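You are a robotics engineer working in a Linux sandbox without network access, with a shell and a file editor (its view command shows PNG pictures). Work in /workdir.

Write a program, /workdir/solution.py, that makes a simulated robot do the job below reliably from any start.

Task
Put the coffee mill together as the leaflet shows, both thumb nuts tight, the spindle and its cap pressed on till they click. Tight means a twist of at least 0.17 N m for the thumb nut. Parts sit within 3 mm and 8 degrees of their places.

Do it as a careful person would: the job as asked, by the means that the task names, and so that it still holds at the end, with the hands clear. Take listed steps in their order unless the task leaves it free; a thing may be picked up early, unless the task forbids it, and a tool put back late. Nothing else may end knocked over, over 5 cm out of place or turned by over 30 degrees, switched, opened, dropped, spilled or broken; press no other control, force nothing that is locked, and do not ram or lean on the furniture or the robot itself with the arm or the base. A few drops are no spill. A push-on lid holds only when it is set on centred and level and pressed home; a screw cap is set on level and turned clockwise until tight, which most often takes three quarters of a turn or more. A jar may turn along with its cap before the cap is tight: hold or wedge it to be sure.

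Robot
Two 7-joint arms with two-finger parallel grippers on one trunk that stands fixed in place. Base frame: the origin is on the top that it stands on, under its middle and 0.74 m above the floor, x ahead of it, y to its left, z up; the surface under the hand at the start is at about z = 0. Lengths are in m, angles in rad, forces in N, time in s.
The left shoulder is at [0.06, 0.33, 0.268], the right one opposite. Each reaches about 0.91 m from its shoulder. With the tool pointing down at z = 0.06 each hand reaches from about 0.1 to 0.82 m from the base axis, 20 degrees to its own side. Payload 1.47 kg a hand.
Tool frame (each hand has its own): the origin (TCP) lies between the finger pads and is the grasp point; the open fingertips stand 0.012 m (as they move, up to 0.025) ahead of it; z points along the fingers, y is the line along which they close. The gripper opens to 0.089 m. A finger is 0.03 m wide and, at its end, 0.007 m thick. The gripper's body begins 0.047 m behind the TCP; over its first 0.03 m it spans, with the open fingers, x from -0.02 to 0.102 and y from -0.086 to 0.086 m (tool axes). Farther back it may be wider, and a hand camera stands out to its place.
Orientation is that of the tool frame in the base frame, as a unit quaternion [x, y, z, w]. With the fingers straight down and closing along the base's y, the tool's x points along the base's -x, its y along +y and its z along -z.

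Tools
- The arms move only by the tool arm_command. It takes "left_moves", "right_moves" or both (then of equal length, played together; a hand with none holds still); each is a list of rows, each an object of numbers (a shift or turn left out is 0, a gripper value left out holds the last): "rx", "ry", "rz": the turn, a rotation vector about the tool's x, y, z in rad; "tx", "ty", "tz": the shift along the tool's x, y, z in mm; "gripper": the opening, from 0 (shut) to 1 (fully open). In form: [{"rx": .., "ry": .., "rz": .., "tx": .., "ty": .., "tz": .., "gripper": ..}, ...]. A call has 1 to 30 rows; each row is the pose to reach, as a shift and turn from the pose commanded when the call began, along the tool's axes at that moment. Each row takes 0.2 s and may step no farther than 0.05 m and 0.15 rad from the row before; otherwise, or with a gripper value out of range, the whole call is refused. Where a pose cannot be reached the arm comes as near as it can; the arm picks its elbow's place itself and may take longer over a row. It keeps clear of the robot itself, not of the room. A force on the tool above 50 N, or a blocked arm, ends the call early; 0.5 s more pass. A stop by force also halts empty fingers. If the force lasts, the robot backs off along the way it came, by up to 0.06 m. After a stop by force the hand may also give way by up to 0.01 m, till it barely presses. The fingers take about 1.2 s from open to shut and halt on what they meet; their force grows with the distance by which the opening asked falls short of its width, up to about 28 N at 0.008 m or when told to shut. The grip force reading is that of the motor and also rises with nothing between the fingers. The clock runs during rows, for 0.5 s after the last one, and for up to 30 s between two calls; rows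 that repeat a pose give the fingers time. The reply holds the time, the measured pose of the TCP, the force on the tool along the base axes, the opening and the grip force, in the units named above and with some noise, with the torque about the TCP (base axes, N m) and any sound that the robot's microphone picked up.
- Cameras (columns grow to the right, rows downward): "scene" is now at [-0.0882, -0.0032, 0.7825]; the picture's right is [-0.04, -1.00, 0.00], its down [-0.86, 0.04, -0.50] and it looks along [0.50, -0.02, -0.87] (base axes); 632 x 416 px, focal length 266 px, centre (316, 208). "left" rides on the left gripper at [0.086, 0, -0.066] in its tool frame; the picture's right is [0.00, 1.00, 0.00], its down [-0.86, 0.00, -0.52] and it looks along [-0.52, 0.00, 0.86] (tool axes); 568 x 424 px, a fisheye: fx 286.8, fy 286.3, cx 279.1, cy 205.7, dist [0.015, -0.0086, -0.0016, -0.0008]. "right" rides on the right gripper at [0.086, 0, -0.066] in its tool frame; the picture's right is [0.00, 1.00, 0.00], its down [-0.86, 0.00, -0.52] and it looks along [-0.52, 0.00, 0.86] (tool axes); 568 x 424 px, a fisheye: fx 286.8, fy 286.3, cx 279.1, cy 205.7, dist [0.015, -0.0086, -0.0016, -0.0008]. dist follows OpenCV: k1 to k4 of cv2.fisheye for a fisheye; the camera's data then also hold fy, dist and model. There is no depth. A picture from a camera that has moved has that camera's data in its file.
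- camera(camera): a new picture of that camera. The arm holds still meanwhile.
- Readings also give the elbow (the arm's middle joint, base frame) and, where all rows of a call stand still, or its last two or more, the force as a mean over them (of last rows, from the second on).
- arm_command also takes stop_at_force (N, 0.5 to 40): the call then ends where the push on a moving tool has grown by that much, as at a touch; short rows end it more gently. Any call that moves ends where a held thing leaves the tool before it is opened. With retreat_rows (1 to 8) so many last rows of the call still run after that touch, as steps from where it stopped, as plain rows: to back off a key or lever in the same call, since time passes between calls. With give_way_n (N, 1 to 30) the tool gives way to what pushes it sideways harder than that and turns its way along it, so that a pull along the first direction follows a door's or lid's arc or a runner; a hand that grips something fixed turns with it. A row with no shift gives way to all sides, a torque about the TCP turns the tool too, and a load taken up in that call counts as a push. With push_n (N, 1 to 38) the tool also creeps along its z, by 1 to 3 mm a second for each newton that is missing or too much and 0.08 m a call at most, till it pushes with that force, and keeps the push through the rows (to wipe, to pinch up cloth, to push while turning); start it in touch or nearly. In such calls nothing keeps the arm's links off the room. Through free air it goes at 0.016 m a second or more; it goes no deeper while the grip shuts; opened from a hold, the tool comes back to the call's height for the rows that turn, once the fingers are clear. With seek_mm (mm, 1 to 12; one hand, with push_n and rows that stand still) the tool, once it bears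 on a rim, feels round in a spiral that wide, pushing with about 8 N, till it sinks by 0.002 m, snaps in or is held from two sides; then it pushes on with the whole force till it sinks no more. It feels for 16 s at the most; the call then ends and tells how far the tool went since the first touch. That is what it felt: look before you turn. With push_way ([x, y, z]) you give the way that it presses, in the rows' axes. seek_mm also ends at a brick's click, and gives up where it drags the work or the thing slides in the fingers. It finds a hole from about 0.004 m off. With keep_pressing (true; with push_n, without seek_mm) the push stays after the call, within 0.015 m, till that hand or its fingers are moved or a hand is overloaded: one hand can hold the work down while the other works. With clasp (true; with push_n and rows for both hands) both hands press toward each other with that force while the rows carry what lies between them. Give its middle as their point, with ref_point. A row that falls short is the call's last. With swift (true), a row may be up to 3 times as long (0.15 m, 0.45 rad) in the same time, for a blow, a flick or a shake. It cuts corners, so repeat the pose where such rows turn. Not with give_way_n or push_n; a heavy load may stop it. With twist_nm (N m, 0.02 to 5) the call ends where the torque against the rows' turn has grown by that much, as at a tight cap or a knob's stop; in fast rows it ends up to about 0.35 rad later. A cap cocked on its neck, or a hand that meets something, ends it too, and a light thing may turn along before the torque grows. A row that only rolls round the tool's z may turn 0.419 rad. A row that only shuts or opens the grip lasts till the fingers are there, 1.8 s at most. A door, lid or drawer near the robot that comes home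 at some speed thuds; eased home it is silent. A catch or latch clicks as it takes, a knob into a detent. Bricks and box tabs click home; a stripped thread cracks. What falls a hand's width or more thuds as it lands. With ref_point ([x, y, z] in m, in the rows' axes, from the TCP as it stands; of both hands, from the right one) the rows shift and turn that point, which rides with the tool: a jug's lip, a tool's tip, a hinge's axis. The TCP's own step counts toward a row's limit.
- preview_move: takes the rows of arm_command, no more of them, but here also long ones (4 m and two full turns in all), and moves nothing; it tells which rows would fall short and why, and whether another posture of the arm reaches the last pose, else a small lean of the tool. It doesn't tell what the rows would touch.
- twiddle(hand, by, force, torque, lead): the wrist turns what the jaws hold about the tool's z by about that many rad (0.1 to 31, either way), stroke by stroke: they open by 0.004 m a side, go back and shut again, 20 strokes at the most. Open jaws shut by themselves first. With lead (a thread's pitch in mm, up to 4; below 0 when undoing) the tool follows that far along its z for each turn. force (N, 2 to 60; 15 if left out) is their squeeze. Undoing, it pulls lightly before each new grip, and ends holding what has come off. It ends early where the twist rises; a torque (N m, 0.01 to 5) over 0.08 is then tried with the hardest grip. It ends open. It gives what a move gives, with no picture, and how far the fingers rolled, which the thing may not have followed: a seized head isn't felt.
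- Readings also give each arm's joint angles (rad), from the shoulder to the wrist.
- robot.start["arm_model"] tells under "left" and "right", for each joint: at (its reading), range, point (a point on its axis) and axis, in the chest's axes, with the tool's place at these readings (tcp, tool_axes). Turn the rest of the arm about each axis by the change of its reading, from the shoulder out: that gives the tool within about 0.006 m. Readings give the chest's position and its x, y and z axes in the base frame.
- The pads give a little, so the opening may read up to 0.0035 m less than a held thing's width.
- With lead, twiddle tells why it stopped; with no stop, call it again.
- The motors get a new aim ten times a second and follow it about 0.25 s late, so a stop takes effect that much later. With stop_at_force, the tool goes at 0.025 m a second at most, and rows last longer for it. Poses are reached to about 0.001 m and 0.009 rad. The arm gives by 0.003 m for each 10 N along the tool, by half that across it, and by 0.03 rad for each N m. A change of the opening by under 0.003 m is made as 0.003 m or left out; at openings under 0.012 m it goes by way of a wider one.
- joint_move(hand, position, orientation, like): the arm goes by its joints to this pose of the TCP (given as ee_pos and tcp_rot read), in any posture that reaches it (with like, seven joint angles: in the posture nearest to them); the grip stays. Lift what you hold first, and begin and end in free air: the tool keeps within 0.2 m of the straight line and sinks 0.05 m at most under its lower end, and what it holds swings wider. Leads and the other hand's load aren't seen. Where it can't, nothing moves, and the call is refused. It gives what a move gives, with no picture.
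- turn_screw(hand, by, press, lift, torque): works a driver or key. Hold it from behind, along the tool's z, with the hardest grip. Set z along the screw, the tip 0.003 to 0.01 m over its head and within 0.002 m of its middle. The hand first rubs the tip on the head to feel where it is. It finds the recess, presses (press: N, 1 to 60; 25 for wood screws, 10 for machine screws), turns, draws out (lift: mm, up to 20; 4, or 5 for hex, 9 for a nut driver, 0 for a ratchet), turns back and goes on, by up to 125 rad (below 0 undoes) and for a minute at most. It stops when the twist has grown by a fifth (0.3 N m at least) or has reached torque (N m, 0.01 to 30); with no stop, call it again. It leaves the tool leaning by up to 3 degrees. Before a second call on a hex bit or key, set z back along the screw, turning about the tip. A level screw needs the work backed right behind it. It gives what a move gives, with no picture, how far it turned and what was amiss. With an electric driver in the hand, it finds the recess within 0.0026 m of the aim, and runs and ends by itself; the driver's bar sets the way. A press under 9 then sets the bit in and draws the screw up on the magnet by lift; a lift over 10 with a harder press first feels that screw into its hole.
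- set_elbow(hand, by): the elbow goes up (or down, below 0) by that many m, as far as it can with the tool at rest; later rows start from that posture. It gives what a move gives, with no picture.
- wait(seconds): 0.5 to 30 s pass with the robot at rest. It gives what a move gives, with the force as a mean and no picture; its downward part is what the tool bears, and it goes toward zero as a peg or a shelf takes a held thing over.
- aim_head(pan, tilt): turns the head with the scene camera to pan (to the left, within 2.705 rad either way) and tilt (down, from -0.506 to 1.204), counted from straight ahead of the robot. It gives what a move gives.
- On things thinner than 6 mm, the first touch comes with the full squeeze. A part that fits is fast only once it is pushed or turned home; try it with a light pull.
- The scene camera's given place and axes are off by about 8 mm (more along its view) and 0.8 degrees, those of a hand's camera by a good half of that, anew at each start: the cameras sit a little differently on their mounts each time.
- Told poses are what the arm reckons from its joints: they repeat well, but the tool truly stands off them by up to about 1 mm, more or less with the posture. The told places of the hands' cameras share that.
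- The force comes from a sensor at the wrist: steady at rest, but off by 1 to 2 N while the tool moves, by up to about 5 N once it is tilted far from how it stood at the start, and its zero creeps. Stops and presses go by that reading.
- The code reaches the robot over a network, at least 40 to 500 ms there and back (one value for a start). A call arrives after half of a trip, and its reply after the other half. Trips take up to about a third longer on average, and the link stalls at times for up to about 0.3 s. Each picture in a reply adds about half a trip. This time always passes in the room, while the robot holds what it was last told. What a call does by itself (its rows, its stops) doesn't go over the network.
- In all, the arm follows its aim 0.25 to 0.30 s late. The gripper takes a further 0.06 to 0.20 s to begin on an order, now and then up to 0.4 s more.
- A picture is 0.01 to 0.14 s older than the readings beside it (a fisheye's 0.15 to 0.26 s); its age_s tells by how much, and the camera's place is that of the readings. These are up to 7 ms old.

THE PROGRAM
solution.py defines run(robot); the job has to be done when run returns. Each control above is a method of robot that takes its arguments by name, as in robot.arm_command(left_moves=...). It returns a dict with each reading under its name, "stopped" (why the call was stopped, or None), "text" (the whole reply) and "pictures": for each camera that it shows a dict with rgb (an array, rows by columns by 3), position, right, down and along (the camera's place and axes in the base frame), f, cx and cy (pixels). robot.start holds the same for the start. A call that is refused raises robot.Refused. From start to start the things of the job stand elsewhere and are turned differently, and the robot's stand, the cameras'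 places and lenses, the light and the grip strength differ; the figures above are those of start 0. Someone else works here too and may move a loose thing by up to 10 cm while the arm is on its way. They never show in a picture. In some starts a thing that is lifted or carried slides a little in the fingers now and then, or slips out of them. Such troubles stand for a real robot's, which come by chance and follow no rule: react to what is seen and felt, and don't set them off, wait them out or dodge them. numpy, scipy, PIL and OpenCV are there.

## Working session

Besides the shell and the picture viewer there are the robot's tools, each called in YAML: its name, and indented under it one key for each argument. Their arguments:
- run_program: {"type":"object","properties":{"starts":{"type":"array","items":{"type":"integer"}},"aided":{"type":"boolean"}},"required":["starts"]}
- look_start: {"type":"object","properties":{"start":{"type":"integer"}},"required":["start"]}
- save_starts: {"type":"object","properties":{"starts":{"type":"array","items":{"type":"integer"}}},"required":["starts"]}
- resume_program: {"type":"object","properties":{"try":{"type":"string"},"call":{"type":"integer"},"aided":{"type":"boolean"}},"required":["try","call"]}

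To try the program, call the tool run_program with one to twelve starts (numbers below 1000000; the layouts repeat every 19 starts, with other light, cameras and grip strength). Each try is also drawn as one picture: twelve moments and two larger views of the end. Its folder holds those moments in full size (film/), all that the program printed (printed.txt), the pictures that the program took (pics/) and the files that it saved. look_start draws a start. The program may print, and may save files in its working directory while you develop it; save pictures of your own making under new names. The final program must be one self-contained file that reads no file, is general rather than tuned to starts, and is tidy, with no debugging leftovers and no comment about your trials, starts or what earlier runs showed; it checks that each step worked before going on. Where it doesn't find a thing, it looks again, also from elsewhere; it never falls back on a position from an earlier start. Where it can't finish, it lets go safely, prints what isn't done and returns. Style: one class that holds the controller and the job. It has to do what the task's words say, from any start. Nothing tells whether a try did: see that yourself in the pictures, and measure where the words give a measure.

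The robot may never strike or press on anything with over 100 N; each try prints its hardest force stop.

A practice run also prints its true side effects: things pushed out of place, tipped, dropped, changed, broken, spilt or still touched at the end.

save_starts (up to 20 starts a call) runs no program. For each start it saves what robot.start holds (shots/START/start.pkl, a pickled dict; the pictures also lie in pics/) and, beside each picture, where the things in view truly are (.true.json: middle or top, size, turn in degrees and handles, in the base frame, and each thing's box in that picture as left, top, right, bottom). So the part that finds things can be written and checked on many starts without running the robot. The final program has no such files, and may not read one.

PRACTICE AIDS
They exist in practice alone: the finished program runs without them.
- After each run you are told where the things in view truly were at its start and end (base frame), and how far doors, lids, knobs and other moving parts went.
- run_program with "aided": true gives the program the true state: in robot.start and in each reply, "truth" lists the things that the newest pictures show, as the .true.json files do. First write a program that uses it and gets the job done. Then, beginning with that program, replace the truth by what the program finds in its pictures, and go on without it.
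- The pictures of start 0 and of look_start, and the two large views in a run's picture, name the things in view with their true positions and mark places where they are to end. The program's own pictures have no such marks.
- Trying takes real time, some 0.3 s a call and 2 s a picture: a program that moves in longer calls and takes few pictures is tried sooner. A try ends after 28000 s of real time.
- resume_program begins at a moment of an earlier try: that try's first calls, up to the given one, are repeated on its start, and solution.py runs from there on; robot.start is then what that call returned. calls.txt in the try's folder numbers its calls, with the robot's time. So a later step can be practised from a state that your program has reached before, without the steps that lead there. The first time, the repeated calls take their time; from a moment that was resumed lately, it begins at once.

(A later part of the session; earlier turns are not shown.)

run_program:
  starts: [1,2,10,11,12,15,17,18]
  aided: true

```text
start 1: the program ran to its end; ended at 1497 s after 683 calls; force stops 0; side effects: none; picture: runs/022_start1/film.png
truly, at the start (base frame, m): coffee mill case middle [0.266, 0.098, 0.072], turned -90.0 degrees; grounds box middle [0.3, 0.28, 0.027], turned 103.0 degrees; cone burr middle [0.541, 0.342, 0.012], turned -91.0 degrees; ring burr middle [0.285, 0.483, 0.02], turned -110.0 degrees; burr spring middle [0.296, 0.39, 0.019], turned -77.0 degrees; thrust washer middle [0.222, 0.374, 0.018], turned -77.0 degrees; copper hopper middle [0.163, 0.503, 0.03], turned 118.0 degrees; bridge bar middle [0.41, -0.1, 0.02], turned -90.0 degrees; grind collar middle [0.093, -0.075, 0.009], turned -59.0 degrees; crank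 arm middle [0.195, -0.038, 0.018], turned -179.0 degrees; crank grip middle [0.171, -0.263, 0.018], turned 172.0 degrees; mill spindle middle [0.387, 0.323, 0.063], turned -77.0 degrees; thumb nut middle [0.276, -0.193, 0.015], turned -32.0 degrees; thumb nut middle [0.48, -0.2, 0.007], turned -158.0 degrees; spindle cap middle [0.345, -0.173, 0.016], turned -80.0 degrees; coffee mill leaflet middle [0.558, 0.067, 0.133], turned -89.0 degrees
truly, at the end (base frame, m): coffee mill case middle [0.266, 0.098, 0.072], turned -90.0 degrees; grounds box middle [0.248, 0.098, 0.031], turned -90.0 degrees; cone burr middle [0.266, 0.098, 0.084], turned -136.0 degrees; ring burr middle [0.266, 0.097, 0.072], turned -123.0 degrees; burr spring middle [0.266, 0.098, 0.107], turned -134.0 degrees; thrust washer middle [0.266, 0.098, 0.119], turned -134.0 degrees; copper hopper middle [0.266, 0.097, 0.097], turned 16.0 degrees; bridge bar middle [0.266, 0.098, 0.126], turned 90.0 degrees; grind collar middle [0.267, 0.098, 0.139], turned 126.0 degrees; crank arm middle [0.266, 0.061, 0.159], turned -90.0 degrees; crank grip middle [0.267, 0.022, 0.167], turned -130.0 degrees; thumb nut middle [0.266, 0.142, 0.136], turned -111.0 degrees; thumb nut middle [0.267, 0.054, 0.136], turned 5.0 degrees; spindle cap middle [0.266, 0.098, 0.169], turned 67.0 degrees
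ended todo [] cpu 96 troubles 3 pokes 82 pops 0 thuds 0

start 2: the program ran to its end; ended at 1425 s after 618 calls; force stops 0; side effects: none; picture: runs/022_start2/film.png
truly, at the start (base frame, m): coffee mill case middle [0.295, -0.052, 0.072], turned -69.0 degrees; grounds box middle [0.132, 0.072, 0.019], turned 21.0 degrees; cone burr middle [0.544, 0.219, 0.012], turned 83.0 degrees; ring burr middle [0.474, 0.382, 0.012], turned 140.0 degrees; burr spring middle [0.357, 0.185, 0.019], turned -180.0 degrees; thrust washer middle [0.31, 0.2, 0.018], turned -90.0 degrees; copper hopper middle [0.458, 0.023, 0.025], turned -103.0 degrees; bridge bar middle [0.46, -0.25, 0.02], turned -90.0 degrees; grind collar middle [0.533, -0.463, 0.009], turned -119.0 degrees; crank arm middle [0.322, -0.297, 0.026], turned 86.0 degrees; crank grip middle [0.481, -0.49, 0.018], turned 50.0 degrees; mill spindle middle [0.46, 0.115, 0.063], turned -90.0 degrees; thumb nut middle [0.343, -0.483, 0.007], turned -110.0 degrees; thumb nut middle [0.445, -0.338, 0.015], turned 95.0 degrees; spindle cap middle [0.39, -0.295, 0.016], turned -90.0 degrees; blue crank board middle [0.38, -0.295, 0.01], turned -90.0 degrees
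truly, at the end (base frame, m): coffee mill case middle [0.295, -0.052, 0.072], turned -69.0 degrees; grounds box middle [0.278, -0.059, 0.031], turned -69.0 degrees; cone burr middle [0.295, -0.052, 0.084], turned -35.0 degrees; ring burr middle [0.295, -0.052, 0.072], turned -14.0 degrees; burr spring middle [0.295, -0.052, 0.107], turned -24.0 degrees; thrust washer middle [0.295, -0.052, 0.119], turned -8.0 degrees; copper hopper middle [0.296, -0.052, 0.097], turned 9.0 degrees; bridge bar middle [0.295, -0.052, 0.126], turned 111.0 degrees; grind collar middle [0.295, -0.052, 0.139], turned -37.0 degrees; crank arm middle [0.308, -0.086, 0.159], turned -70.0 degrees; crank grip middle [0.322, -0.123, 0.167], turned 11.0 degrees; mill spindle middle [0.295, -0.052, 0.115], turned -69.0 degrees; thumb nut middle [0.311, -0.093, 0.136], turned 71.0 degrees; thumb nut middle [0.279, -0.011, 0.136], turned 149.0 degrees; spindle cap middle [0.295, -0.052, 0.169], turned 36.0 degrees
ended todo [] cpu 89 troubles 7 pokes 26 pops 0 thuds 1

start 10: the program ran to its end; ended at 1456 s after 636 calls; force stops 0; side effects: none; picture: runs/022_start10/film.png
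truly, at the start (base frame, m): coffee mill case middle [0.342, 0.095, 0.072], turned 0.0 degrees; grounds box middle [0.227, 0.263, 0.024], turned 26.0 degrees; cone burr middle [0.394, 0.191, 0.012], turned 177.0 degrees; ring burr middle [0.568, 0.431, 0.012], turned -66.0 degrees; burr spring middle [0.376, 0.381, 0.019], turned 135.0 degrees; thrust washer middle [0.294, 0.36, 0.018], turned -90.0 degrees; copper hopper middle [0.364, 0.462, 0.033], turned 70.0 degrees; bridge bar middle [0.448, -0.114, 0.02], turned -91.0 degrees; grind collar middle [0.419, -0.292, 0.014], turned 1.0 degrees; crank arm middle [0.246, -0.062, 0.019], turned -139.0 degrees; crank grip middle [0.559, -0.188, 0.018], turned -12.0 degrees; mill spindle middle [0.444, 0.274, 0.063], turned -90.0 degrees; thumb nut middle [0.474, 0.034, 0.007], turned 161.0 degrees; thumb nut middle [0.605, -0.198, 0.007], turned 5.0 degrees; spindle cap middle [0.347, -0.193, 0.016], turned -81.0 degrees; blue burr board middle [0.364, 0.354, 0.017], turned -90.0 degrees
truly, at the end (base frame, m): coffee mill case middle [0.342, 0.095, 0.072], turned 0.0 degrees; grounds box middle [0.341, 0.075, 0.031], turned 0.0 degrees; copper hopper middle [0.342, 0.096, 0.097], turned 9.0 degrees; bridge bar middle [0.341, 0.096, 0.126], turned 179.0 degrees; grind collar middle [0.341, 0.095, 0.139], turned -85.0 degrees; crank arm middle [0.379, 0.095, 0.159], turned 0.0 degrees; crank grip middle [0.418, 0.095, 0.167], turned -118.0 degrees; thumb nut middle [0.298, 0.096, 0.136], turned -72.0 degrees; spindle cap middle [0.342, 0.095, 0.169], turned 37.0 degrees
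ended todo [] cpu 79 troubles 2 pokes 45 pops 0 thuds 1

start 11: the program ran to its end; ended at 1333 s after 529 calls; force stops 0; side effects: none; picture: runs/022_start11/film.png
truly, at the start (base frame, m): coffee mill case middle [0.261, -0.125, 0.072], turned 92.0 degrees; grounds box middle [0.295, 0.024, 0.027], turned -138.0 degrees; cone burr middle [0.068, 0.097, 0.012], turned -74.0 degrees; ring burr middle [0.502, 0.215, 0.012], turned -113.0 degrees; burr spring middle [0.335, 0.15, 0.019], turned -90.0 degrees; thrust washer middle [0.26, 0.15, 0.018], turned -90.0 degrees; copper hopper middle [0.231, 0.273, 0.03], turned 123.0 degrees; bridge bar middle [0.41, -0.3, 0.02], turned -90.0 degrees; grind collar middle [0.508, -0.384, 0.009], turned 100.0 degrees; crank arm middle [0.423, -0.159, 0.013], turned -88.0 degrees; crank grip middle [0.37, -0.158, 0.018], turned 38.0 degrees; mill spindle middle [0.41, 0.065, 0.063], turned -90.0 degrees; thumb nut middle [0.163, -0.213, 0.007], turned -88.0 degrees; thumb nut middle [0.38, -0.419, 0.015], turned -117.0 degrees; spindle cap middle [0.325, -0.384, 0.016], turned -105.0 degrees; blue burr board middle [0.33, 0.145, 0.017], turned -90.0 degrees
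truly, at the end (base frame, m): coffee mill case middle [0.261, -0.125, 0.072], turned 92.0 degrees; grounds box middle [0.28, -0.124, 0.031], turned 92.0 degrees; cone burr middle [0.261, -0.124, 0.084], turned -103.0 degrees; ring burr middle [0.262, -0.124, 0.072], turned -97.0 degrees; copper hopper middle [0.261, -0.124, 0.097], turned -102.0 degrees; bridge bar middle [0.26, -0.125, 0.126], turned 91.0 degrees; grind collar middle [0.261, -0.124, 0.139], turned -78.0 degrees; crank arm middle [0.261, -0.088, 0.159], turned 90.0 degrees; crank grip middle [0.261, -0.048, 0.167], turned -96.0 degrees; mill spindle middle [0.261, -0.125, 0.115], turned 167.0 degrees; thumb nut middle [0.262, -0.169, 0.136], turned 35.0 degrees; thumb nut middle [0.26, -0.081, 0.136], turned -139.0 degrees; spindle cap middle [0.261, -0.125, 0.169], turned -14.0 degrees
ended todo [] cpu 112 troubles 0 pokes 24 pops 0 thuds 0

start 12: the program ran to its end; ended at 1752 s after 697 calls; force stops 0; side effects: none; picture: runs/022_start12/film.png
truly, at the start (base frame, m): coffee mill case middle [0.22, 0.1, 0.072], turned -90.0 degrees; grounds box middle [0.243, 0.226, 0.027], turned -73.0 degrees; cone burr middle [0.272, 0.417, 0.02], turned 88.0 degrees; ring burr middle [0.375, 0.527, 0.012], turned 91.0 degrees; burr spring middle [0.247, 0.3, 0.019], turned 138.0 degrees; thrust washer middle [0.21, 0.35, 0.018], turned -90.0 degrees; copper hopper middle [-0.003, 0.219, 0.025], turned 115.0 degrees; bridge bar middle [0.36, -0.1, 0.02], turned -90.0 degrees; grind collar middle [0.19, -0.001, 0.009], turned 64.0 degrees; crank arm middle [0.206, -0.249, 0.021], turned 167.0 degrees; crank grip middle [0.235, -0.337, 0.018], turned 52.0 degrees;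 mill spindle middle [0.36, 0.265, 0.063], turned -90.0 degrees; thumb nut middle [0.106, -0.217, 0.007], turned 145.0 degrees; thumb nut middle [0.449, -0.182, 0.007], turned 158.0 degrees; spindle cap middle [0.247, -0.193, 0.016], turned 161.0 degrees; coffee mill leaflet middle [0.514, 0.089, 0.133], turned -89.0 degrees
truly, at the end (base frame, m): coffee mill case middle [0.22, 0.1, 0.072], turned -90.0 degrees; grounds box middle [0.202, 0.1, 0.031], turned -90.0 degrees; cone burr middle [0.22, 0.1, 0.084], turned 64.0 degrees; copper hopper middle [0.22, 0.099, 0.097], turned 145.0 degrees; bridge bar middle [0.22, 0.101, 0.126], turned 90.0 degrees; grind collar middle [0.22, 0.101, 0.138], turned 52.0 degrees; crank arm middle [0.222, 0.063, 0.158], turned -87.0 degrees; crank grip middle [0.235, -0.337, 0.018], turned 52.0 degrees; thumb nut middle [0.22, 0.144, 0.136], turned 71.0 degrees; thumb nut middle [0.22, 0.056, 0.136], turned -27.0 degrees; spindle cap middle [0.282, -0.119, 0.016], turned 34.0 degrees
ended todo ['cap'] cpu 541 troubles 12 pokes 79 pops 0 thuds 0

start 15: the program ran to its end; ended at 1232 s after 569 calls; force stops 0; side effects: none; picture: runs/022_start15/film.png
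truly, at the start (base frame, m): coffee mill case middle [0.178, 0.004, 0.072], turned -159.0 degrees; grounds box middle [0.507, 0.287, 0.019], turned 27.0 degrees; cone burr middle [0.304, 0.051, 0.012], turned 65.0 degrees; ring burr middle [0.191, 0.453, 0.012], turned 70.0 degrees; burr spring middle [0.273, 0.221, 0.019], turned -24.0 degrees; thrust washer middle [0.21, 0.25, 0.018], turned -90.0 degrees; copper hopper middle [0.154, 0.14, 0.03], turned 100.0 degrees; bridge bar middle [0.36, -0.2, 0.02], turned -90.0 degrees; grind collar middle [0.366, -0.111, 0.014], turned -94.0 degrees; crank arm middle [0.149, -0.139, 0.018], turned 41.0 degrees; crank grip middle [0.357, -0.066, 0.018], turned 160.0 degrees; mill spindle middle [0.36, 0.165, 0.063], turned -90.0 degrees; thumb nut middle [0.425, -0.316, 0.007], turned 116.0 degrees; thumb nut middle [0.24, -0.417, 0.007], turned 149.0 degrees; spindle cap middle [0.245, -0.217, 0.016], turned -90.0 degrees; blue burr board middle [0.28, 0.245, 0.017], turned -90.0 degrees
truly, at the end (base frame, m): coffee mill case middle [0.178, 0.004, 0.072], turned -159.0 degrees; grounds box middle [0.171, 0.023, 0.031], turned -158.0 degrees; cone burr middle [0.178, 0.003, 0.084], turned 113.0 degrees; ring burr middle [0.177, 0.003, 0.072], turned 2.0 degrees; burr spring middle [0.178, 0.004, 0.107], turned -80.0 degrees; thrust washer middle [0.178, 0.004, 0.119], turned 6.0 degrees; copper hopper middle [0.176, 0.002, 0.097], turned -20.0 degrees; bridge bar middle [0.179, 0.004, 0.126], turned -159.0 degrees; grind collar middle [0.178, 0.003, 0.139], turned -133.0 degrees; crank arm middle [0.143, -0.009, 0.159], turned -160.0 degrees; crank grip middle [0.106, -0.023, 0.167], turned -164.0 degrees;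 thumb nut middle [0.219, 0.019, 0.136], turned 120.0 degrees; thumb nut middle [0.137, -0.012, 0.136], turned -178.0 degrees; spindle cap middle [0.178, 0.004, 0.169], turned 66.0 degrees
ended todo [] cpu 98 troubles 1 pokes 35 pops 0 thuds 0

start 17: the program ran to its end; ended at 1511 s after 640 calls; force stops 0; side effects: none; picture: runs/022_start17/film.png
truly, at the start (base frame, m): coffee mill case middle [0.344, 0.034, 0.072], turned -85.0 degrees; grounds box middle [0.387, 0.161, 0.026], turned -84.0 degrees; cone burr middle [0.312, 0.373, 0.02], turned 102.0 degrees; ring burr middle [0.459, 0.425, 0.019], turned -133.0 degrees; burr spring middle [0.356, 0.28, 0.019], turned -64.0 degrees; thrust washer middle [0.31, 0.3, 0.018], turned -90.0 degrees; copper hopper middle [0.184, 0.19, 0.025], turned -83.0 degrees; bridge bar middle [0.46, -0.15, 0.02], turned -90.0 degrees; grind collar middle [0.218, -0.106, 0.009], turned 44.0 degrees; crank arm middle [0.462, -0.029, 0.017], turned 61.0 degrees; crank grip middle [0.26, -0.061, 0.012], turned -36.0 degrees; mill spindle middle [0.46, 0.215, 0.063], turned -90.0 degrees; thumb nut middle [0.229, -0.369, 0.007], turned -64.0 degrees; thumb nut middle [0.152, -0.086, 0.007], turned 50.0 degrees; spindle cap middle [0.398, -0.24, 0.016], turned 11.0 degrees; blue burr board middle [0.38, 0.295, 0.017], turned -90.0 degrees
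truly, at the end (base frame, m): coffee mill case middle [0.344, 0.034, 0.072], turned -85.0 degrees; grounds box middle [0.324, 0.032, 0.031], turned -84.0 degrees; cone burr middle [0.344, 0.034, 0.084], turned -111.0 degrees; ring burr middle [0.345, 0.034, 0.072], turned 99.0 degrees; thrust washer middle [0.345, 0.034, 0.119], turned 110.0 degrees; copper hopper middle [0.346, 0.034, 0.097], turned -107.0 degrees; bridge bar middle [0.345, 0.033, 0.126], turned -85.0 degrees; grind collar middle [0.344, 0.034, 0.139], turned -130.0 degrees; crank arm middle [0.349, -0.003, 0.159], turned -83.0 degrees; crank grip middle [0.353, -0.041, 0.167], turned 108.0 degrees; thumb nut middle [0.348, -0.01, 0.136], turned -61.0 degrees; thumb nut middle [0.34, 0.078, 0.136], turned -125.0 degrees; spindle cap middle [0.344, 0.034, 0.169], turned -104.0 degrees
ended todo [] cpu 109 troubles 1 pokes 40 pops 0 thuds 0

start 18: the program ran to its end; ended at 1502 s after 744 calls; force stops 0; side effects: none; picture: runs/022_start18/film.png
truly, at the start (base frame, m): coffee mill case middle [0.31, 0.032, 0.072], turned 176.0 degrees; grounds box middle [0.16, 0.165, 0.019], turned -76.0 degrees; cone burr middle [0.438, 0.374, 0.02], turned 47.0 degrees; ring burr middle [0.582, 0.324, 0.012], turned 132.0 degrees; burr spring middle [0.348, 0.318, 0.019], turned -19.0 degrees; thrust washer middle [0.31, 0.3, 0.018], turned -90.0 degrees; copper hopper middle [0.552, 0.467, 0.025], turned 47.0 degrees; bridge bar middle [0.451, -0.143, 0.02], turned -89.0 degrees; grind collar middle [0.176, -0.343, 0.009], turned 147.0 degrees; crank arm middle [0.333, -0.14, 0.021], turned -93.0 degrees; crank grip middle [0.138, -0.224, 0.018], turned 137.0 degrees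; mill spindle middle [0.46, 0.215, 0.063], turned -90.0 degrees; thumb nut middle [0.406, -0.357, 0.007], turned 91.0 degrees; thumb nut middle [0.549, -0.358, 0.007], turned 144.0 degrees; spindle cap middle [0.374, -0.15, 0.016], turned 84.0 degrees; blue crank board middle [0.372, -0.189, 0.01], turned -89.0 degrees
truly, at the end (base frame, m): coffee mill case middle [0.31, 0.032, 0.072], turned 176.0 degrees; grounds box middle [0.311, 0.052, 0.031], turned 175.0 degrees; cone burr middle [0.31, 0.032, 0.084], turned 159.0 degrees; ring burr middle [0.309, 0.031, 0.072], turned 171.0 degrees; burr spring middle [0.31, 0.032, 0.107], turned 141.0 degrees; thrust washer middle [0.31, 0.031, 0.119], turned 67.0 degrees; copper hopper middle [0.308, 0.031, 0.097], turned -167.0 degrees; bridge bar middle [0.309, 0.031, 0.126], turned -4.0 degrees; grind collar middle [0.31, 0.032, 0.139], turned 142.0 degrees; crank arm middle [0.273, 0.034, 0.159], turned 177.0 degrees; crank grip middle [0.234, 0.036, 0.167], turned 167.0 degrees; thumb nut middle [0.354, 0.028, 0.136], turned 131.0 degrees; thumb nut middle [0.266, 0.035, 0.136], turned -108.0 degrees; spindle cap middle [0.31, 0.032, 0.169], turned 105.0 degrees
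ended todo [] cpu 128 troubles 4 pokes 37 pops 1 thuds 1
```

```bash
cd /workdir && ls && wc -l src/*.py && ls runs | tail -20 && cat lg.sh
```

```text
__pycache__
camlib.py
dev.py
dev_full.py
devrun.py
dimfit.py
gfit.py
joined.py
layouts.pkl
lg.sh
lib.py
mklay.py
pics
runs
shots
solution.py
src
src_bak1
start0
sv.py
t_b2.py
t_bias.py
t_bias2.py
t_board.py
t_c.py
t_cal.py
t_cal2.py
t_case.py
t_col.py
t_cov.py
t_crank.py
t_det.py
t_dims.py
t_dims2.py
t_grip.py
t_h.py
t_h2.py
t_h3.py
t_ik.py
t_keep.py
t_l2.py
t_leaf.py
t_ly.py
t_map.py
t_mast.py
t_open.py
t_p.py
t_park.py
t_plan.py
t_r.py
t_rel.py
t_ring.py
t_scene.py
t_sl.py
t_st.py
t_v.py
t_wall.py
t_why.py
t_why2.py
t_x.py
tl.py
v
   100 src/a_head.py
   120 src/b_shapes.py
   107 src/c_parts.py
   160 src/d_vision.py
    64 src/d_zcolour.py
   109 src/e_arm.py
   118 src/f_space.py
    39 src/f_zgrips.py
   298 src/g_motion.py
   123 src/h_find.py
   178 src/i_parts.py
    71 src/j_search.py
   136 src/k_handle.py
   438 src/l_work.py
  2061 total
018_start14
018_start15
018_start4
018_start5
018_start6
018_start7
018_start8
018_start9
019_start0
020_start0
021_start4
021_start9
022_start1
022_start10
022_start11
022_start12
022_start15
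022_start17
022_start18
022_start2
#!/bin/bash
# usage: lg.sh run [from-pattern]
grep -v -E '^[0-9]+ (t=|camera)' runs/$1/log.txt | cut -c1-${W:-170}
```

```bash
cd /workdir && grep -n TROUBLE runs/022_start*/log.txt | cut -c1-220
```

```text
runs/022_start1/log.txt:680:TROUBLE grip: the grip would not go on 1316.3
runs/022_start1/log.txt:738:TROUBLE grip: the grip would not go on 1372.2
runs/022_start1/log.txt:796:TROUBLE grip: the grip would not go on 1428.8
runs/022_start10/log.txt:217:TROUBLE spring: the spring slipped out of the fingers 398.9
runs/022_start10/log.txt:412:TROUBLE second nut: no way for the arm 783.0
runs/022_start12/log.txt:162:TROUBLE cone: the cone slipped out of the fingers 284.2
runs/022_start12/log.txt:581:TROUBLE cap: the cap slipped out of the fingers 1183.0
runs/022_start12/log.txt:657:TROUBLE cap: the cap would not go on 1273.5
runs/022_start12/log.txt:714:TROUBLE cap: the cap would not go on 1328.8
runs/022_start12/log.txt:771:TROUBLE cap: the cap would not go on 1385.3
runs/022_start12/log.txt:785:TROUBLE cap: no grip was found for the cap 1409.9
runs/022_start12/log.txt:794:TROUBLE cap: no grip was found for the cap 1460.4
runs/022_start12/log.txt:803:TROUBLE cap: no grip was found for the cap 1511.0
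runs/022_start12/log.txt:812:TROUBLE cap: no grip was found for the cap 1561.6
runs/022_start12/log.txt:821:TROUBLE cap: no grip was found for the cap 1612.2
runs/022_start12/log.txt:830:TROUBLE cap: no grip was found for the cap 1662.8
runs/022_start12/log.txt:839:TROUBLE cap: no grip was found for the cap 1713.5
runs/022_start15/log.txt:436:TROUBLE second nut: the fingers did not close on the nut 752.3
runs/022_start17/log.txt:187:TROUBLE cone: the fingers did not close on the cone 350.5
runs/022_start18/log.txt:102:TROUBLE drawer: the drawer slipped out of the fingers 179.8
runs/022_start18/log.txt:165:TROUBLE drawer: the drawer would not go in 296.6
runs/022_start18/log.txt:272:TROUBLE ring: the ring slipped out of the fingers 428.6
runs/022_start18/log.txt:634:TROUBLE crank: the crank is no longer where it was 1186.1
runs/022_start2/log.txt:87:TROUBLE drawer: no way for the arm 199.3
runs/022_start2/log.txt:92:TROUBLE drawer: the drawer slipped out of the fingers 208.9
runs/022_start2/log.txt:103:TROUBLE drawer: no way for the arm 234.1
runs/022_start2/log.txt:149:TROUBLE drawer: the drawer would not go in 287.4
runs/022_start2/log.txt:165:TROUBLE drawer: no way for the arm 314.3
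runs/022_start2/log.txt:167:TROUBLE drawer: no way for the arm 319.2
runs/022_start2/log.txt:202:TROUBLE drawer: no way for the arm 395.6
```

```bash
cd /workdir && cat src/l_work.py
```

```text
    # ------------------------------------------------------------ taking and setting down

    def locate(self, part, view):
        """Brings a part's pose up to date from the view before the grip; tells whether it is still there."""
        thing, before = SHAPES[part.kind], part.pose
        about = 1e-4 if thing.round else 0.05
        if part.level:
            shifts = grid(7, 1)
            scores = rating([view], part.kind, before, shifts, 1.0) - 0.01 * length(shifts)
            part.pose = fit([view], thing, shifted(before, shifts[np.argmax(scores)]), sliding(2, about), (3, 2)).pose
        else:
            part.pose = fit([view, *part.views], thing, before, [2, 2, 2, 0.1, 0.1, about], (3, 2)).pose
        score, off = rating([view], part.kind, part.pose)[0], step_between(before, part.pose)
        print("  located", part.kind, off[:3], round(score, 2), round(part.score, 2))
        return score > min(0.45, 0.45 * part.score) and length(off[:3]) < 3.5 and length(off[3:]) < 0.1

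    def close_in(self, hand, goal):
        """Comes down to goal, slowly at the end; tells whether nothing was in the way."""
        if self.glide(hand, shifted(goal, 30 * EZ)):
            self.follow(hand, [shifted(goal, h * EZ) for h in (25, 20, 15, 11, 7, 3.5, 0)], stop_at_force=6)
        return self.is_at(hand, goal, 1.8)

    def take(self, part, plan, step):
        """Picks a part up, to fit it in a step or, with none, to set it aside."""
        hand, width = plan.hand, WAISTS[part.kind][0]
        self.set_fingers(hand, plan.pick.opening)
        self.travel(hand, plan.pick.first, [plan.pick.goal])
        part.sure = False
        if not self.locate(part, self.look(hand)):
            self.lose(part)
            raise Trouble("the " + part.kind + " is no longer where it was")
        goal = part.pose @ plan.pick.turn @ plan.grip.pose
        if not self.close_in(hand, goal):
            raise Trouble("something is in the way of the " + part.kind)
        self.set_fingers(hand, 0)
        off = step_between(goal, self.tool(hand))
        print("  grasp off", off[:3], "opening", round(self.opening(hand), 1), width)
        if not width - 4 < self.opening(hand) < width + 2.5:
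            self.set_fingers(hand, plan.pick.opening)
            raise Trouble("the fingers did not close on the " + part.kind)
        self.lose(part)
        held = self.held[hand] = Record(kind=part.kind, grip=plan.grip, step=step, tries=0, exact=part.level,
                                        hold=inverse(plan.grip.pose @ pose(off[:3] * [1, 0, 1])))
        held.view = self.look(hand)
        if not self.lift(hand, 55, 14):
            raise Trouble("the " + part.kind + " caught on something")

    def refit_hold(self, hand, view):
        """Sees how the part truly sits between the fingers; tells whether it has slid or swung in them."""
        held = self.held[hand]
        thing, pivot, T = SHAPES[held.kind], held.grip.pivot, view.tool @ held.hold
        about = 0.04 if held.kind == "crank" else 1e-4
        slack = [0.8, 0.5, 0.4, 1e-4, 0.008, about] if held.exact else [1.5, 0.5, 1, 1e-4, 0.03, about]
        near = fit([view], thing, T, slack, (4, 3, 2), pivot=pivot).pose
        shifts = (grid((1 if held.exact else 5, 7), 1)[:, [0, 2, 1]] - 5 * EZ) @ (T @ pivot)[:3, :3].T
        swings = [T @ pivot @ spin(a * DEG * EY) @ inverse(pivot) for a in (0, -4, 4, -8, 8, -13, 13, -18, 18)]
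        rough = best_match([view], thing, swings, shifts, 1.0).pose
        far = fit([view], thing, rough, [1, 0.5, 2, 1e-4, 0.05, about], (3, 2, 2), pivot=pivot).pose
        holds = inverse(view.tool) @ np.array([near, far])
        now, at_first = (np.diff([rating([v], held.kind, v.tool @ H)[0] for H in holds])[0] for v in (view, held.view))
        print("  in hand", *[step_between(T, F)[[0, 1, 2, 4, 5]] * [1, 1, 1, 57, 57] for F in (near, far)], round(now, 2), round(at_first, 2))
        slid = at_first < 0.05 and now > (0.1 if held.tries > 1 else 0.15 + 0.5 * abs(step_between(T, far)[4]))
        held.hold = holds[int(slid)]
        if slid:
            held.exact, held.view = False, view
            held.grip = Record(**{**vars(held.grip), "pose": inverse(held.hold)})
        return slid

    def lower(self, hand, goal, rims=(0,), up=EZ, force=3.0, beyond=3.0):
        """Goes down to goal and a little beyond, slowly near the rims, till it touches; gives the height left."""
        def height():
            return (self.tool(hand) - goal)[:3, 3] @ up

        heights = [height()]
        while heights[-1] > -beyond:
            heights.append(heights[-1] - (1.3 if any(-2.5 < heights[-1] - rim < 6 for rim in rims) else 3.5))
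        self.follow(hand, [shifted(goal, h * up) for h in heights[1:]], stop_at_force=force)
        return height()

    def let_go(self, hand, opening, rise):
        self.held[hand] = None
        self.set_fingers(hand, opening)
        self.lift(hand, rise)

    def put_away(self, hand):
        """Sets whatever a hand holds down on a free spot, upright if it can stand and be set so."""
        held = self.held[hand]
        part = Record(kind=held.kind, pose=self.tool(hand) @ held.hold, score=0.0, views=[], level=False, sure=False)
        ways = (True, False) if held.kind == "spindle" or held.grip.from_below else (False, True)
        for lying, spot in itertools.product(ways, self.free_spots(part)):
            site = self.rest_site(hand, part, spot, lying)
            stance = self.stance(site, held.grip)
            if stance:
                self.travel(hand, stance.first, [stance.goal])
                self.lower(hand, site.pose @ stance.turn @ inverse(held.hold), (-3, 3), force=2.5, beyond=7)
                part.pose = self.tool(hand) @ held.hold
                self.loose.append(part)
                return self.let_go(hand, stance.opening, 50)
        raise Trouble("there is no free spot for the " + held.kind)

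    # ------------------------------------------------------------ fitting parts to the case

    def mill_solids(self, hand, view, without=()):
        """The parts on the case and in the hand, which may hide things from a view."""
        held = self.held[hand]
        solids = [s for o in self.mill(without)[1:] for s in o.solids]
        return solids + (placed(SHAPES[held.kind].solids, view.tool @ held.hold) if held else [])

    def refit_case(self, hand, view):
        found = fit([view], SHAPES["case"], self.case, sliding(2, 0.01), (4, 2, 2), self.mill_solids(hand, view))
        print("  case", step_between(self.case, found.pose)[[0, 1, 5]] * [1, 1, 57], round(found.support, 2))
        if found.support < 0.28:
            self.case_in_doubt = True
            raise Trouble("the case is not where it was")
        self.case = found.pose

    def find_case_again(self):
        views = self.look_round(self.case[:3, 3] + 60 * EZ, 330, 22, 2)
        if not views:
            raise Trouble("no place to look at the case from")
        poses = [self.case @ spin(EZ * a * DEG) for a in range(-44, 45, 4)]
        rough = best_match(views, SHAPES["case"], poses, grid(110, 4), 1.5).pose
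        self.case = fit(views, SHAPES["case"], rough, sliding(4, 0.05), (4, 3, 2)).pose
        self.case_in_doubt = False

    def fit_crank(self, views, droop, others):
        """Finds which way the crank points, as it turns freely on the spindle."""
        poses = [self.case @ hanging_crank(a * DEG, droop) for a in range(-40, 41, 2)]
        rough = best_match(views, SHAPES["crank"], poses, np.zeros((1, 3)), 1.0).pose
        return fit(views, SHAPES["crank"], rough, [0.3, 0.3, 0.5, 1e-4, 0.01, 0.04], (3, 2), others, HUB)

    def feel_in(self, hand, name, goal, up, spread):
        """Lowers the held part to goal, and tells whether it is on.

        Where the part rubs it is pushed a little harder; where it lands on a rim it is tried again
        where the hole most likely is, which is near the landings that sank deepest.
        """
        across = unit(goal[:3, 1] - (goal[:3, 1] @ up) * up)
        axes = np.c_[np.cross(across, up), across, up]
        spots, rims, force = grid(4, 0.2), STEPS[name].rims, 2.5 if name == "grip" else 3.0

        def offset():
            return (self.tool(hand) - goal)[:3, 3] @ axes * [1, 1, 0]

        def around(middle):
            return (1 + length((spots - middle) / [0.9, 0.55, 1] / spread) ** 2 / 6) ** -4

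        def caught(at):
            return 0.85 * np.exp(-(length(spots - at) / 0.65) ** 4)

        aim, left, deepest, pushes = np.zeros(3), 0, rims[0], 0
        odds = around(aim)
        for _ in range(16):
            left, at = self.lower(hand, shifted(goal, axes @ aim), [*rims, left], up, force), offset()
            print("  poke", aim[:2], at[:2], round(left, 1), self.force(hand) @ axes, self.snapped)
            if left < 4 or self.snapped and name in PRESSES or pushes > 2 and left < rims[-2] - 5:
                return True
            if left < rims[0] and np.abs(rims[:-1] - left).min() > 3.3 and pushes < 3:
                self.glide(hand, shifted(self.tool(hand), -min(8, left - 1) * up), 1.3, stop_at_force=2.2 * force)
                aim, pushes = offset(), pushes + 1
                continue
            if left < deepest - 1:
                odds, deepest = around(at) * (odds if left > deepest - 6 else 1), left
            odds = odds * (1 - caught(at)) * (1 - 0.5 * caught(aim))
            aim = max(spots[odds > 0.05 * odds.max()], key=lambda spot: odds @ caught(spot))
            self.follow(hand, [shifted(goal, axes @ (at + (left + 2) * EZ)),
                               shifted(goal, axes @ (aim + (left + 4) * EZ))], stop_at_force=5)
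        return False

    def press(self, hand, forces):
        """Pushes straight down, harder each time, till something clicks home."""
        for force in forces:
            if not self.snapped:
                self.lift(hand, -4 - 0.4 * force, 0.8, stop_at_force=force)
                print("  pressed", force, self.snapped, self.force(hand))

    def thread_on(self, hand, name, stance):
        """Brings the held part down onto its seat and lets it go there."""
        held, way = self.held[hand], STEPS[name].way

        def goal(height=0.0):
            return self.seat(name) @ pose(height * EZ) @ stance.turn @ inverse(held.hold)

        self.travel(hand, goal(way + HOVER), [goal()])
        view = self.look(hand)
        self.refit_case(hand, view)
        if self.refit_hold(hand, view):
            return
        if name == "grip":
            crank = self.fit_crank([view], CAPPED_DROOP, self.mill_solids(hand, view, ["crank"]))
            print("  crank", step_between(self.case @ hanging_crank(0, CAPPED_DROOP), crank.pose) * [1, 1, 1, 57, 57, 57], round(crank.support, 2))
            self.built["crank"].pose = inverse(self.case) @ crank.pose
        self.snapped = False
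        self.follow(hand, [goal(way + h) for h in (15, 11, 7)], stop_at_force=5)
        up = self.seat(name)[:3, 2]
        if not self.feel_in(hand, name, goal(), up, held.tries * (1 if held.exact else 1.5)):
            left = (self.tool(hand) - goal())[:3, 3] @ up
            self.glide(hand, shifted(self.tool(hand), (way + HOVER - left) * up), 10)
            raise Trouble("the " + held.kind + " would not go on")
        if name in PRESSES:
            self.press(hand, PRESSES[name])
        clicked = self.snapped
        self.last_seen[held.kind] = self.seat(name)[:3, 3]
        self.let_go(hand, stance.opening, max(way + 10, SHAPES[held.kind].hull[:, 2].max() - held.grip.pivot[2, 3] + 25))
        if self.check_seat(name, [self.look(hand)]) and name in PRESSES:
            self.built[name].home = clicked

    def check_seat(self, name, views):
        """Takes a part as built in if the views show it on its seat, and tells whether they do."""
        kind, seat = STEPS[name].kind, self.seat(name)
        others = [s for o in self.mill() for s in o.solids]
        if name == "crank":
            found = self.fit_crank(views, BARE_DROOP, others)
            seat = found.pose
        else:
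            about = 1e-4 if SHAPES[kind].round else 0.03
            found = fit(views, SHAPES[kind], seat, [0.7, 0.7, 1, 0.01, 0.01, about], (4, 3, 2), others)
        print("  seated", step_between(self.seat(name), found.pose)[[0, 1, 2, 4, 5]] * [1, 1, 1, 57, 57], round(found.support, 2), found.count)
        if found.support > 0.3:
            self.built[name] = Record(kind=kind, pose=inverse(self.case) @ seat, home=kind not in (*PRESSES, "nut"))
        return found.support > 0.3

    def slide_drawer_in(self, hand, stance):
        """Sets the drawer's far edge on the case's ledge, slides it half in and lets it go."""
        held, edge = self.held[hand], pose(SHAPES["drawer"].hull[:, 0].max() * EX)

        def goal(out, up, aside=0.0):
            dip = np.interp(out, (ALL_OUT - 35, ALL_OUT - 18), (0, 1.5 * DEG))
            return self.drawer_at(out, up, aside) @ edge @ spin(dip * EY) @ inverse(edge) @ inverse(held.hold)

        self.travel(hand, goal(ALL_OUT, 45), [goal(HALF_OUT, 0)])
        view = self.look(hand)
        self.refit_case(hand, view)
        if self.refit_hold(hand, view):
            return
        self.follow(hand, [goal(ALL_OUT, up) for up in (38, 31, 24, 17, 12)], stop_at_force=5)
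        floor = self.lower(hand, goal(ALL_OUT, 0), beyond=4)
        floor = 0 if floor < -3.5 else floor
        for up, aside in ((0, 0), (-0.8, 0), (0.8, 0), (0, 1.5), (0, -1.5)):
            self.follow(hand, [goal(ALL_OUT + 2, floor + up + 2, aside), goal(ALL_OUT, floor + up, aside)])
            outs = [*np.arange(ALL_OUT - 2, ALL_OUT - 17, -2), *np.linspace(ALL_OUT - 20, HALF_OUT, 10)]
            self.follow(hand, [goal(out, floor + up, aside) for out in outs], stop_at_force=5)
            short = (goal(HALF_OUT, 0) - self.tool(hand))[:3, 3] @ self.case[:3, 1]
            print("  in", round(floor, 1), up, aside, round(short, 1), self.force(hand) @ self.case[:3, :3])
            if short < 12:
                self.built["drawer"] = Record(kind="drawer", home=False,
                                              pose=inverse(self.case) @ self.drawer_at(HALF_OUT + short))
                return self.let_go(hand, stance.opening, 45)
            self.glide(hand, goal(ALL_OUT, floor + up, aside), 8)
        self.lift(hand, 45)
        raise Trouble("the drawer would not go in")

    def deliver(self, hand):
        """Fits the held part in; one that is in the way or will not go in this grip is set down."""
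        held = self.held[hand]
        stance = held.step and held.tries < 3 and self.stance(self.place_site(hand, held.step), held.grip)
        held.tries += 1
        if not stance:
            self.put_away(hand)
        elif held.step == "drawer":
            self.slide_drawer_in(hand, stance)
        else:
            self.thread_on(hand, held.step, stance)

    # ------------------------------------------------------------ pushing, pressing and screwing home

    def approach(self, ways, opening):
        """Takes a free hand to the start of the easiest of several ways; gives the hand and the way's number."""
        options = []
        for hand in HANDS:
            obstacles = self.obstacles(hand)
            for k, way in enumerate([] if self.held[hand] else ways):
                free = clearance(hand_body(opening), way[:2], obstacles, 3) >= 3
                plan = free and self.posture(hand, way, obstacles)
                if plan:
                    change = 0.3 * length(plan.joints - self.joints(hand)) + 0.5 * angle_between(way[0][:3, 2], -EZ)
                    options.append((plan.cost + change + (hand != self.busy), hand, k))
        if not options:
            raise NoWay("no hand gets there")
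        _, hand, k = min(options)
        self.set_fingers(hand, opening)
        self.travel(hand, ways[k][0], ways[k][1:])
        return hand, k

    def push_drawer_home(self):
        """Pushes the drawer's knob with shut fingers till the drawer stops."""
        drawer, inward = self.built["drawer"], self.case[:3, 1]
        out = STEPS["drawer"].pose[1, 3] - drawer.pose[1, 3] + 9

        def pusher(axes, out, up=0.0):
            points = hand_body(0).points @ axes.T
            height = 21 - points[:, 2].min()
            front = (points[points[:, 2] + height < 36] @ inward).max()
            knob = apply(self.drawer_at(out), SHAPES["drawer"].hull[:, 0].min() * EX)
            return pose(knob * [1, 1, 0] - front * inward + (height + up) * EZ, axes)

        choices = [tool_axes(heading_of(inward) + a * DEG, lean * DEG) for a, lean in (
            (0, 0), (180, 0), (90, 0), (-90, 0), (0, -20), (180, 20), (0, 14), (180, -14), (0, 30), (180, -30))]
        choices = [axes for axes in choices if clearance(hand_body(0), [pusher(axes, -2)], self.mill(["drawer"])) > 4]
        hand, k = self.approach([[pusher(axes, out, 45), pusher(axes, out), pusher(axes, 0)] for axes in choices], 0)
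        axes = choices[k]
        if not self.close_in(hand, pusher(axes, out)):
            drawer.pose = shifted(drawer.pose, -10 * EY)
            raise Trouble("something is in the way of the drawer's knob")
        for force in (4, 9):
            if out > 2.5:
                outs = np.linspace(out - 3, -8, int(out / 3) + 3)
                self.follow(hand, [pusher(axes, o) for o in outs], stop_at_force=force)
                out = (pusher(axes, 0) - self.tool(hand))[:3, 3] @ inward
                print("  pushed", round(out, 1), self.force(hand))
        drawer.pose = shifted(STEPS["drawer"].pose, -out * EY)
        self.follow(hand, [pusher(axes, out + 8, up) for up in (0, 25, 60)])
        if abs(out) > 3:
            raise Trouble("the drawer did not go home")
        drawer.pose = STEPS["drawer"].pose

    def over(self, name, height, opening):
        """Brings a free hand over a built part; gives it and its pose with the fingertips at a height on the part."""
        def goal(heading):
            at = apply(self.case @ self.built[name].pose, height * EZ)
            return pose(at + tip_reach(min(opening, 24)) * EZ, tool_axes(heading * DEG))

        hand, k = self.approach([[shifted(goal(a), h * EZ) for h in (45, 25, 0)] for a in range(0, 360, 15)], opening)
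        self.refit_case(hand, self.look(hand))
        return hand, goal(15 * k)

    def press_from_above(self):
        """Presses the spindle's top, or the cap on it, with shut fingers till it clicks."""
        name = "cap" if "cap" in self.built else "spindle"
        hand, goal = self.over(name, SHAPES[name].hull[:, 2].max(), 0)
        self.snapped = False
        self.glide(hand, shifted(goal, 20 * EZ), 12)
        left = self.lower(hand, goal, (0, 6))
        self.press(hand, (22, 32))
        print("  on top", round(left, 1), (self.tool(hand) - goal)[2, 3])
        home = self.snapped or abs((self.tool(hand) - goal)[2, 3]) < 2
        self.lift(hand, 30)
        if not home:
            raise Trouble("the " + name + " did not click")

    def screw(self, name, turns):
        """Turns a thumb nut down its post by so many turns or till it is tight; tells whether it is."""
        nut = self.built[name]
        hand, goal = self.over(name, 5, 38)
        if not self.close_in(hand, goal):
            raise Trouble("something is in the way of the thumb nut")
        self.set_fingers(hand, 0)
        if abs(self.opening(hand) - WAISTS["nut"][0]) > 3:
            del self.built[name]
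            self.let_go(hand, 38, 45)
            raise Trouble("the thumb nut is not on its post")
        angle, twist = 2 * np.pi * turns, 0.0
        while angle > 0.2 and twist < 0.8 * TIGHT:
            reply = self.call("twiddle", hand=hand, by=float(min(angle, 31)), torque=TIGHT, lead=PITCH)
            rolled, why = reply["fingers rolled"], str(reply["stopped"])
            angle -= max(rolled, 1.0)
            nut.pose[2, 3] = max(nut.pose[2, 3] - PITCH * rolled / (2 * np.pi), NUT_DOWN)
            twist = TIGHT if "torque asked" in why else max(map(float, re.findall(r"([\d.]+) N m", why)), default=0)
            print("  twiddled", name, rolled, reply["strokes"], reply["stopped"], round(nut.pose[2, 3], 2))
        tight = twist >= 0.8 * TIGHT
        if tight and nut.pose[2, 3] > NUT_DOWN + 2.5:
            self.call("twiddle", hand=hand, by=-2 * np.pi, lead=-PITCH)
            nut.pose[2, 3], tight = nut.pose[2, 3] + PITCH, False
        self.let_go(hand, 38, 45)
        return tight

    def drive_home(self, name):
        """Makes a part that is in its place fast. The nuts are drawn up in turn, so that the bridge stays level."""
        if name == "drawer":
            self.push_drawer_home()
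        elif name in PRESSES:
            self.press_from_above()
        elif name == "first nut":
            self.screw(name, (self.built[name].pose[2, 3] - NUT_DOWN - 0.6) / PITCH)
        elif not all(self.screw(nut, 8) for nut in (name, "first nut", name)):
            raise Trouble("a thumb nut did not get tight")
        self.built[name].home = True

    # ------------------------------------------------------------ the job

    def advance(self, name):
        """Does the next thing that a step needs while its part is loose: a search, a closer look or a grip."""
        kind, seat = STEPS[name].kind, self.seat(name)[:3, 3]
        if kind in self.missing() and length((self.last_seen.get(kind, seat + 99) - seat)[:2]) < 30:
            if self.check_seat(name, self.look_round(seat + 10 * EZ, 170, 45, 2)):
                return
        part = self.fetch(name)
        if not part.sure:
            return self.inspect(part)
        for mover, plan, step in self.moves(name, part):
            if not mover.sure:
                return self.inspect(mover)
            if plan:
                print(name, "|", mover.kind, step, plan.hand, plan.grip.lean, plan.grip.pivot[2, 3], round(plan.cost, 1))
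                return self.take(mover, plan, step)
        part.sure = False
        self.barred.clear()
        raise Trouble("no grip was found for the " + kind)

    def to_do(self):
        return [name for name in STEPS if name not in self.built or not self.built[name].home]

    def work_on(self, name):
        holder = next((hand for hand in HANDS if self.held[hand]), None)
        if self.unseen:
            self.survey()
        elif self.case_in_doubt:
            self.find_case_again()
        elif holder:
            self.deliver(holder)
        elif name in self.built:
            self.drive_home(name)
        else:
            self.advance(name)

    def assemble(self):
        """Works through the leaflet's steps, getting over troubles on the way, and says what is left undone."""
        efforts, troubles = Counter(), Counter()
        while self.to_do():
            name = self.to_do()[0]
            efforts[name] += 1
            if efforts[name] > 30 or troubles[name] > 10:
                break
            if efforts[name] == 1:
                self.barred.clear()
            try:
                self.work_on(name)
            except Trouble as trouble:
                troubles[name] += 1
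                print("TROUBLE", name + ":", trouble, self.now["time_s"])
                with suppress(Trouble):
                    self.rise(self.busy)
        for hand, _ in itertools.product(HANDS, range(2)):
            with suppress(Trouble):
                if self.held[hand]:
                    self.put_away(hand)
                self.park(hand)
        print("Not done: " + ", ".join(self.to_do()) if self.to_do() else "The coffee mill is put together.")
```

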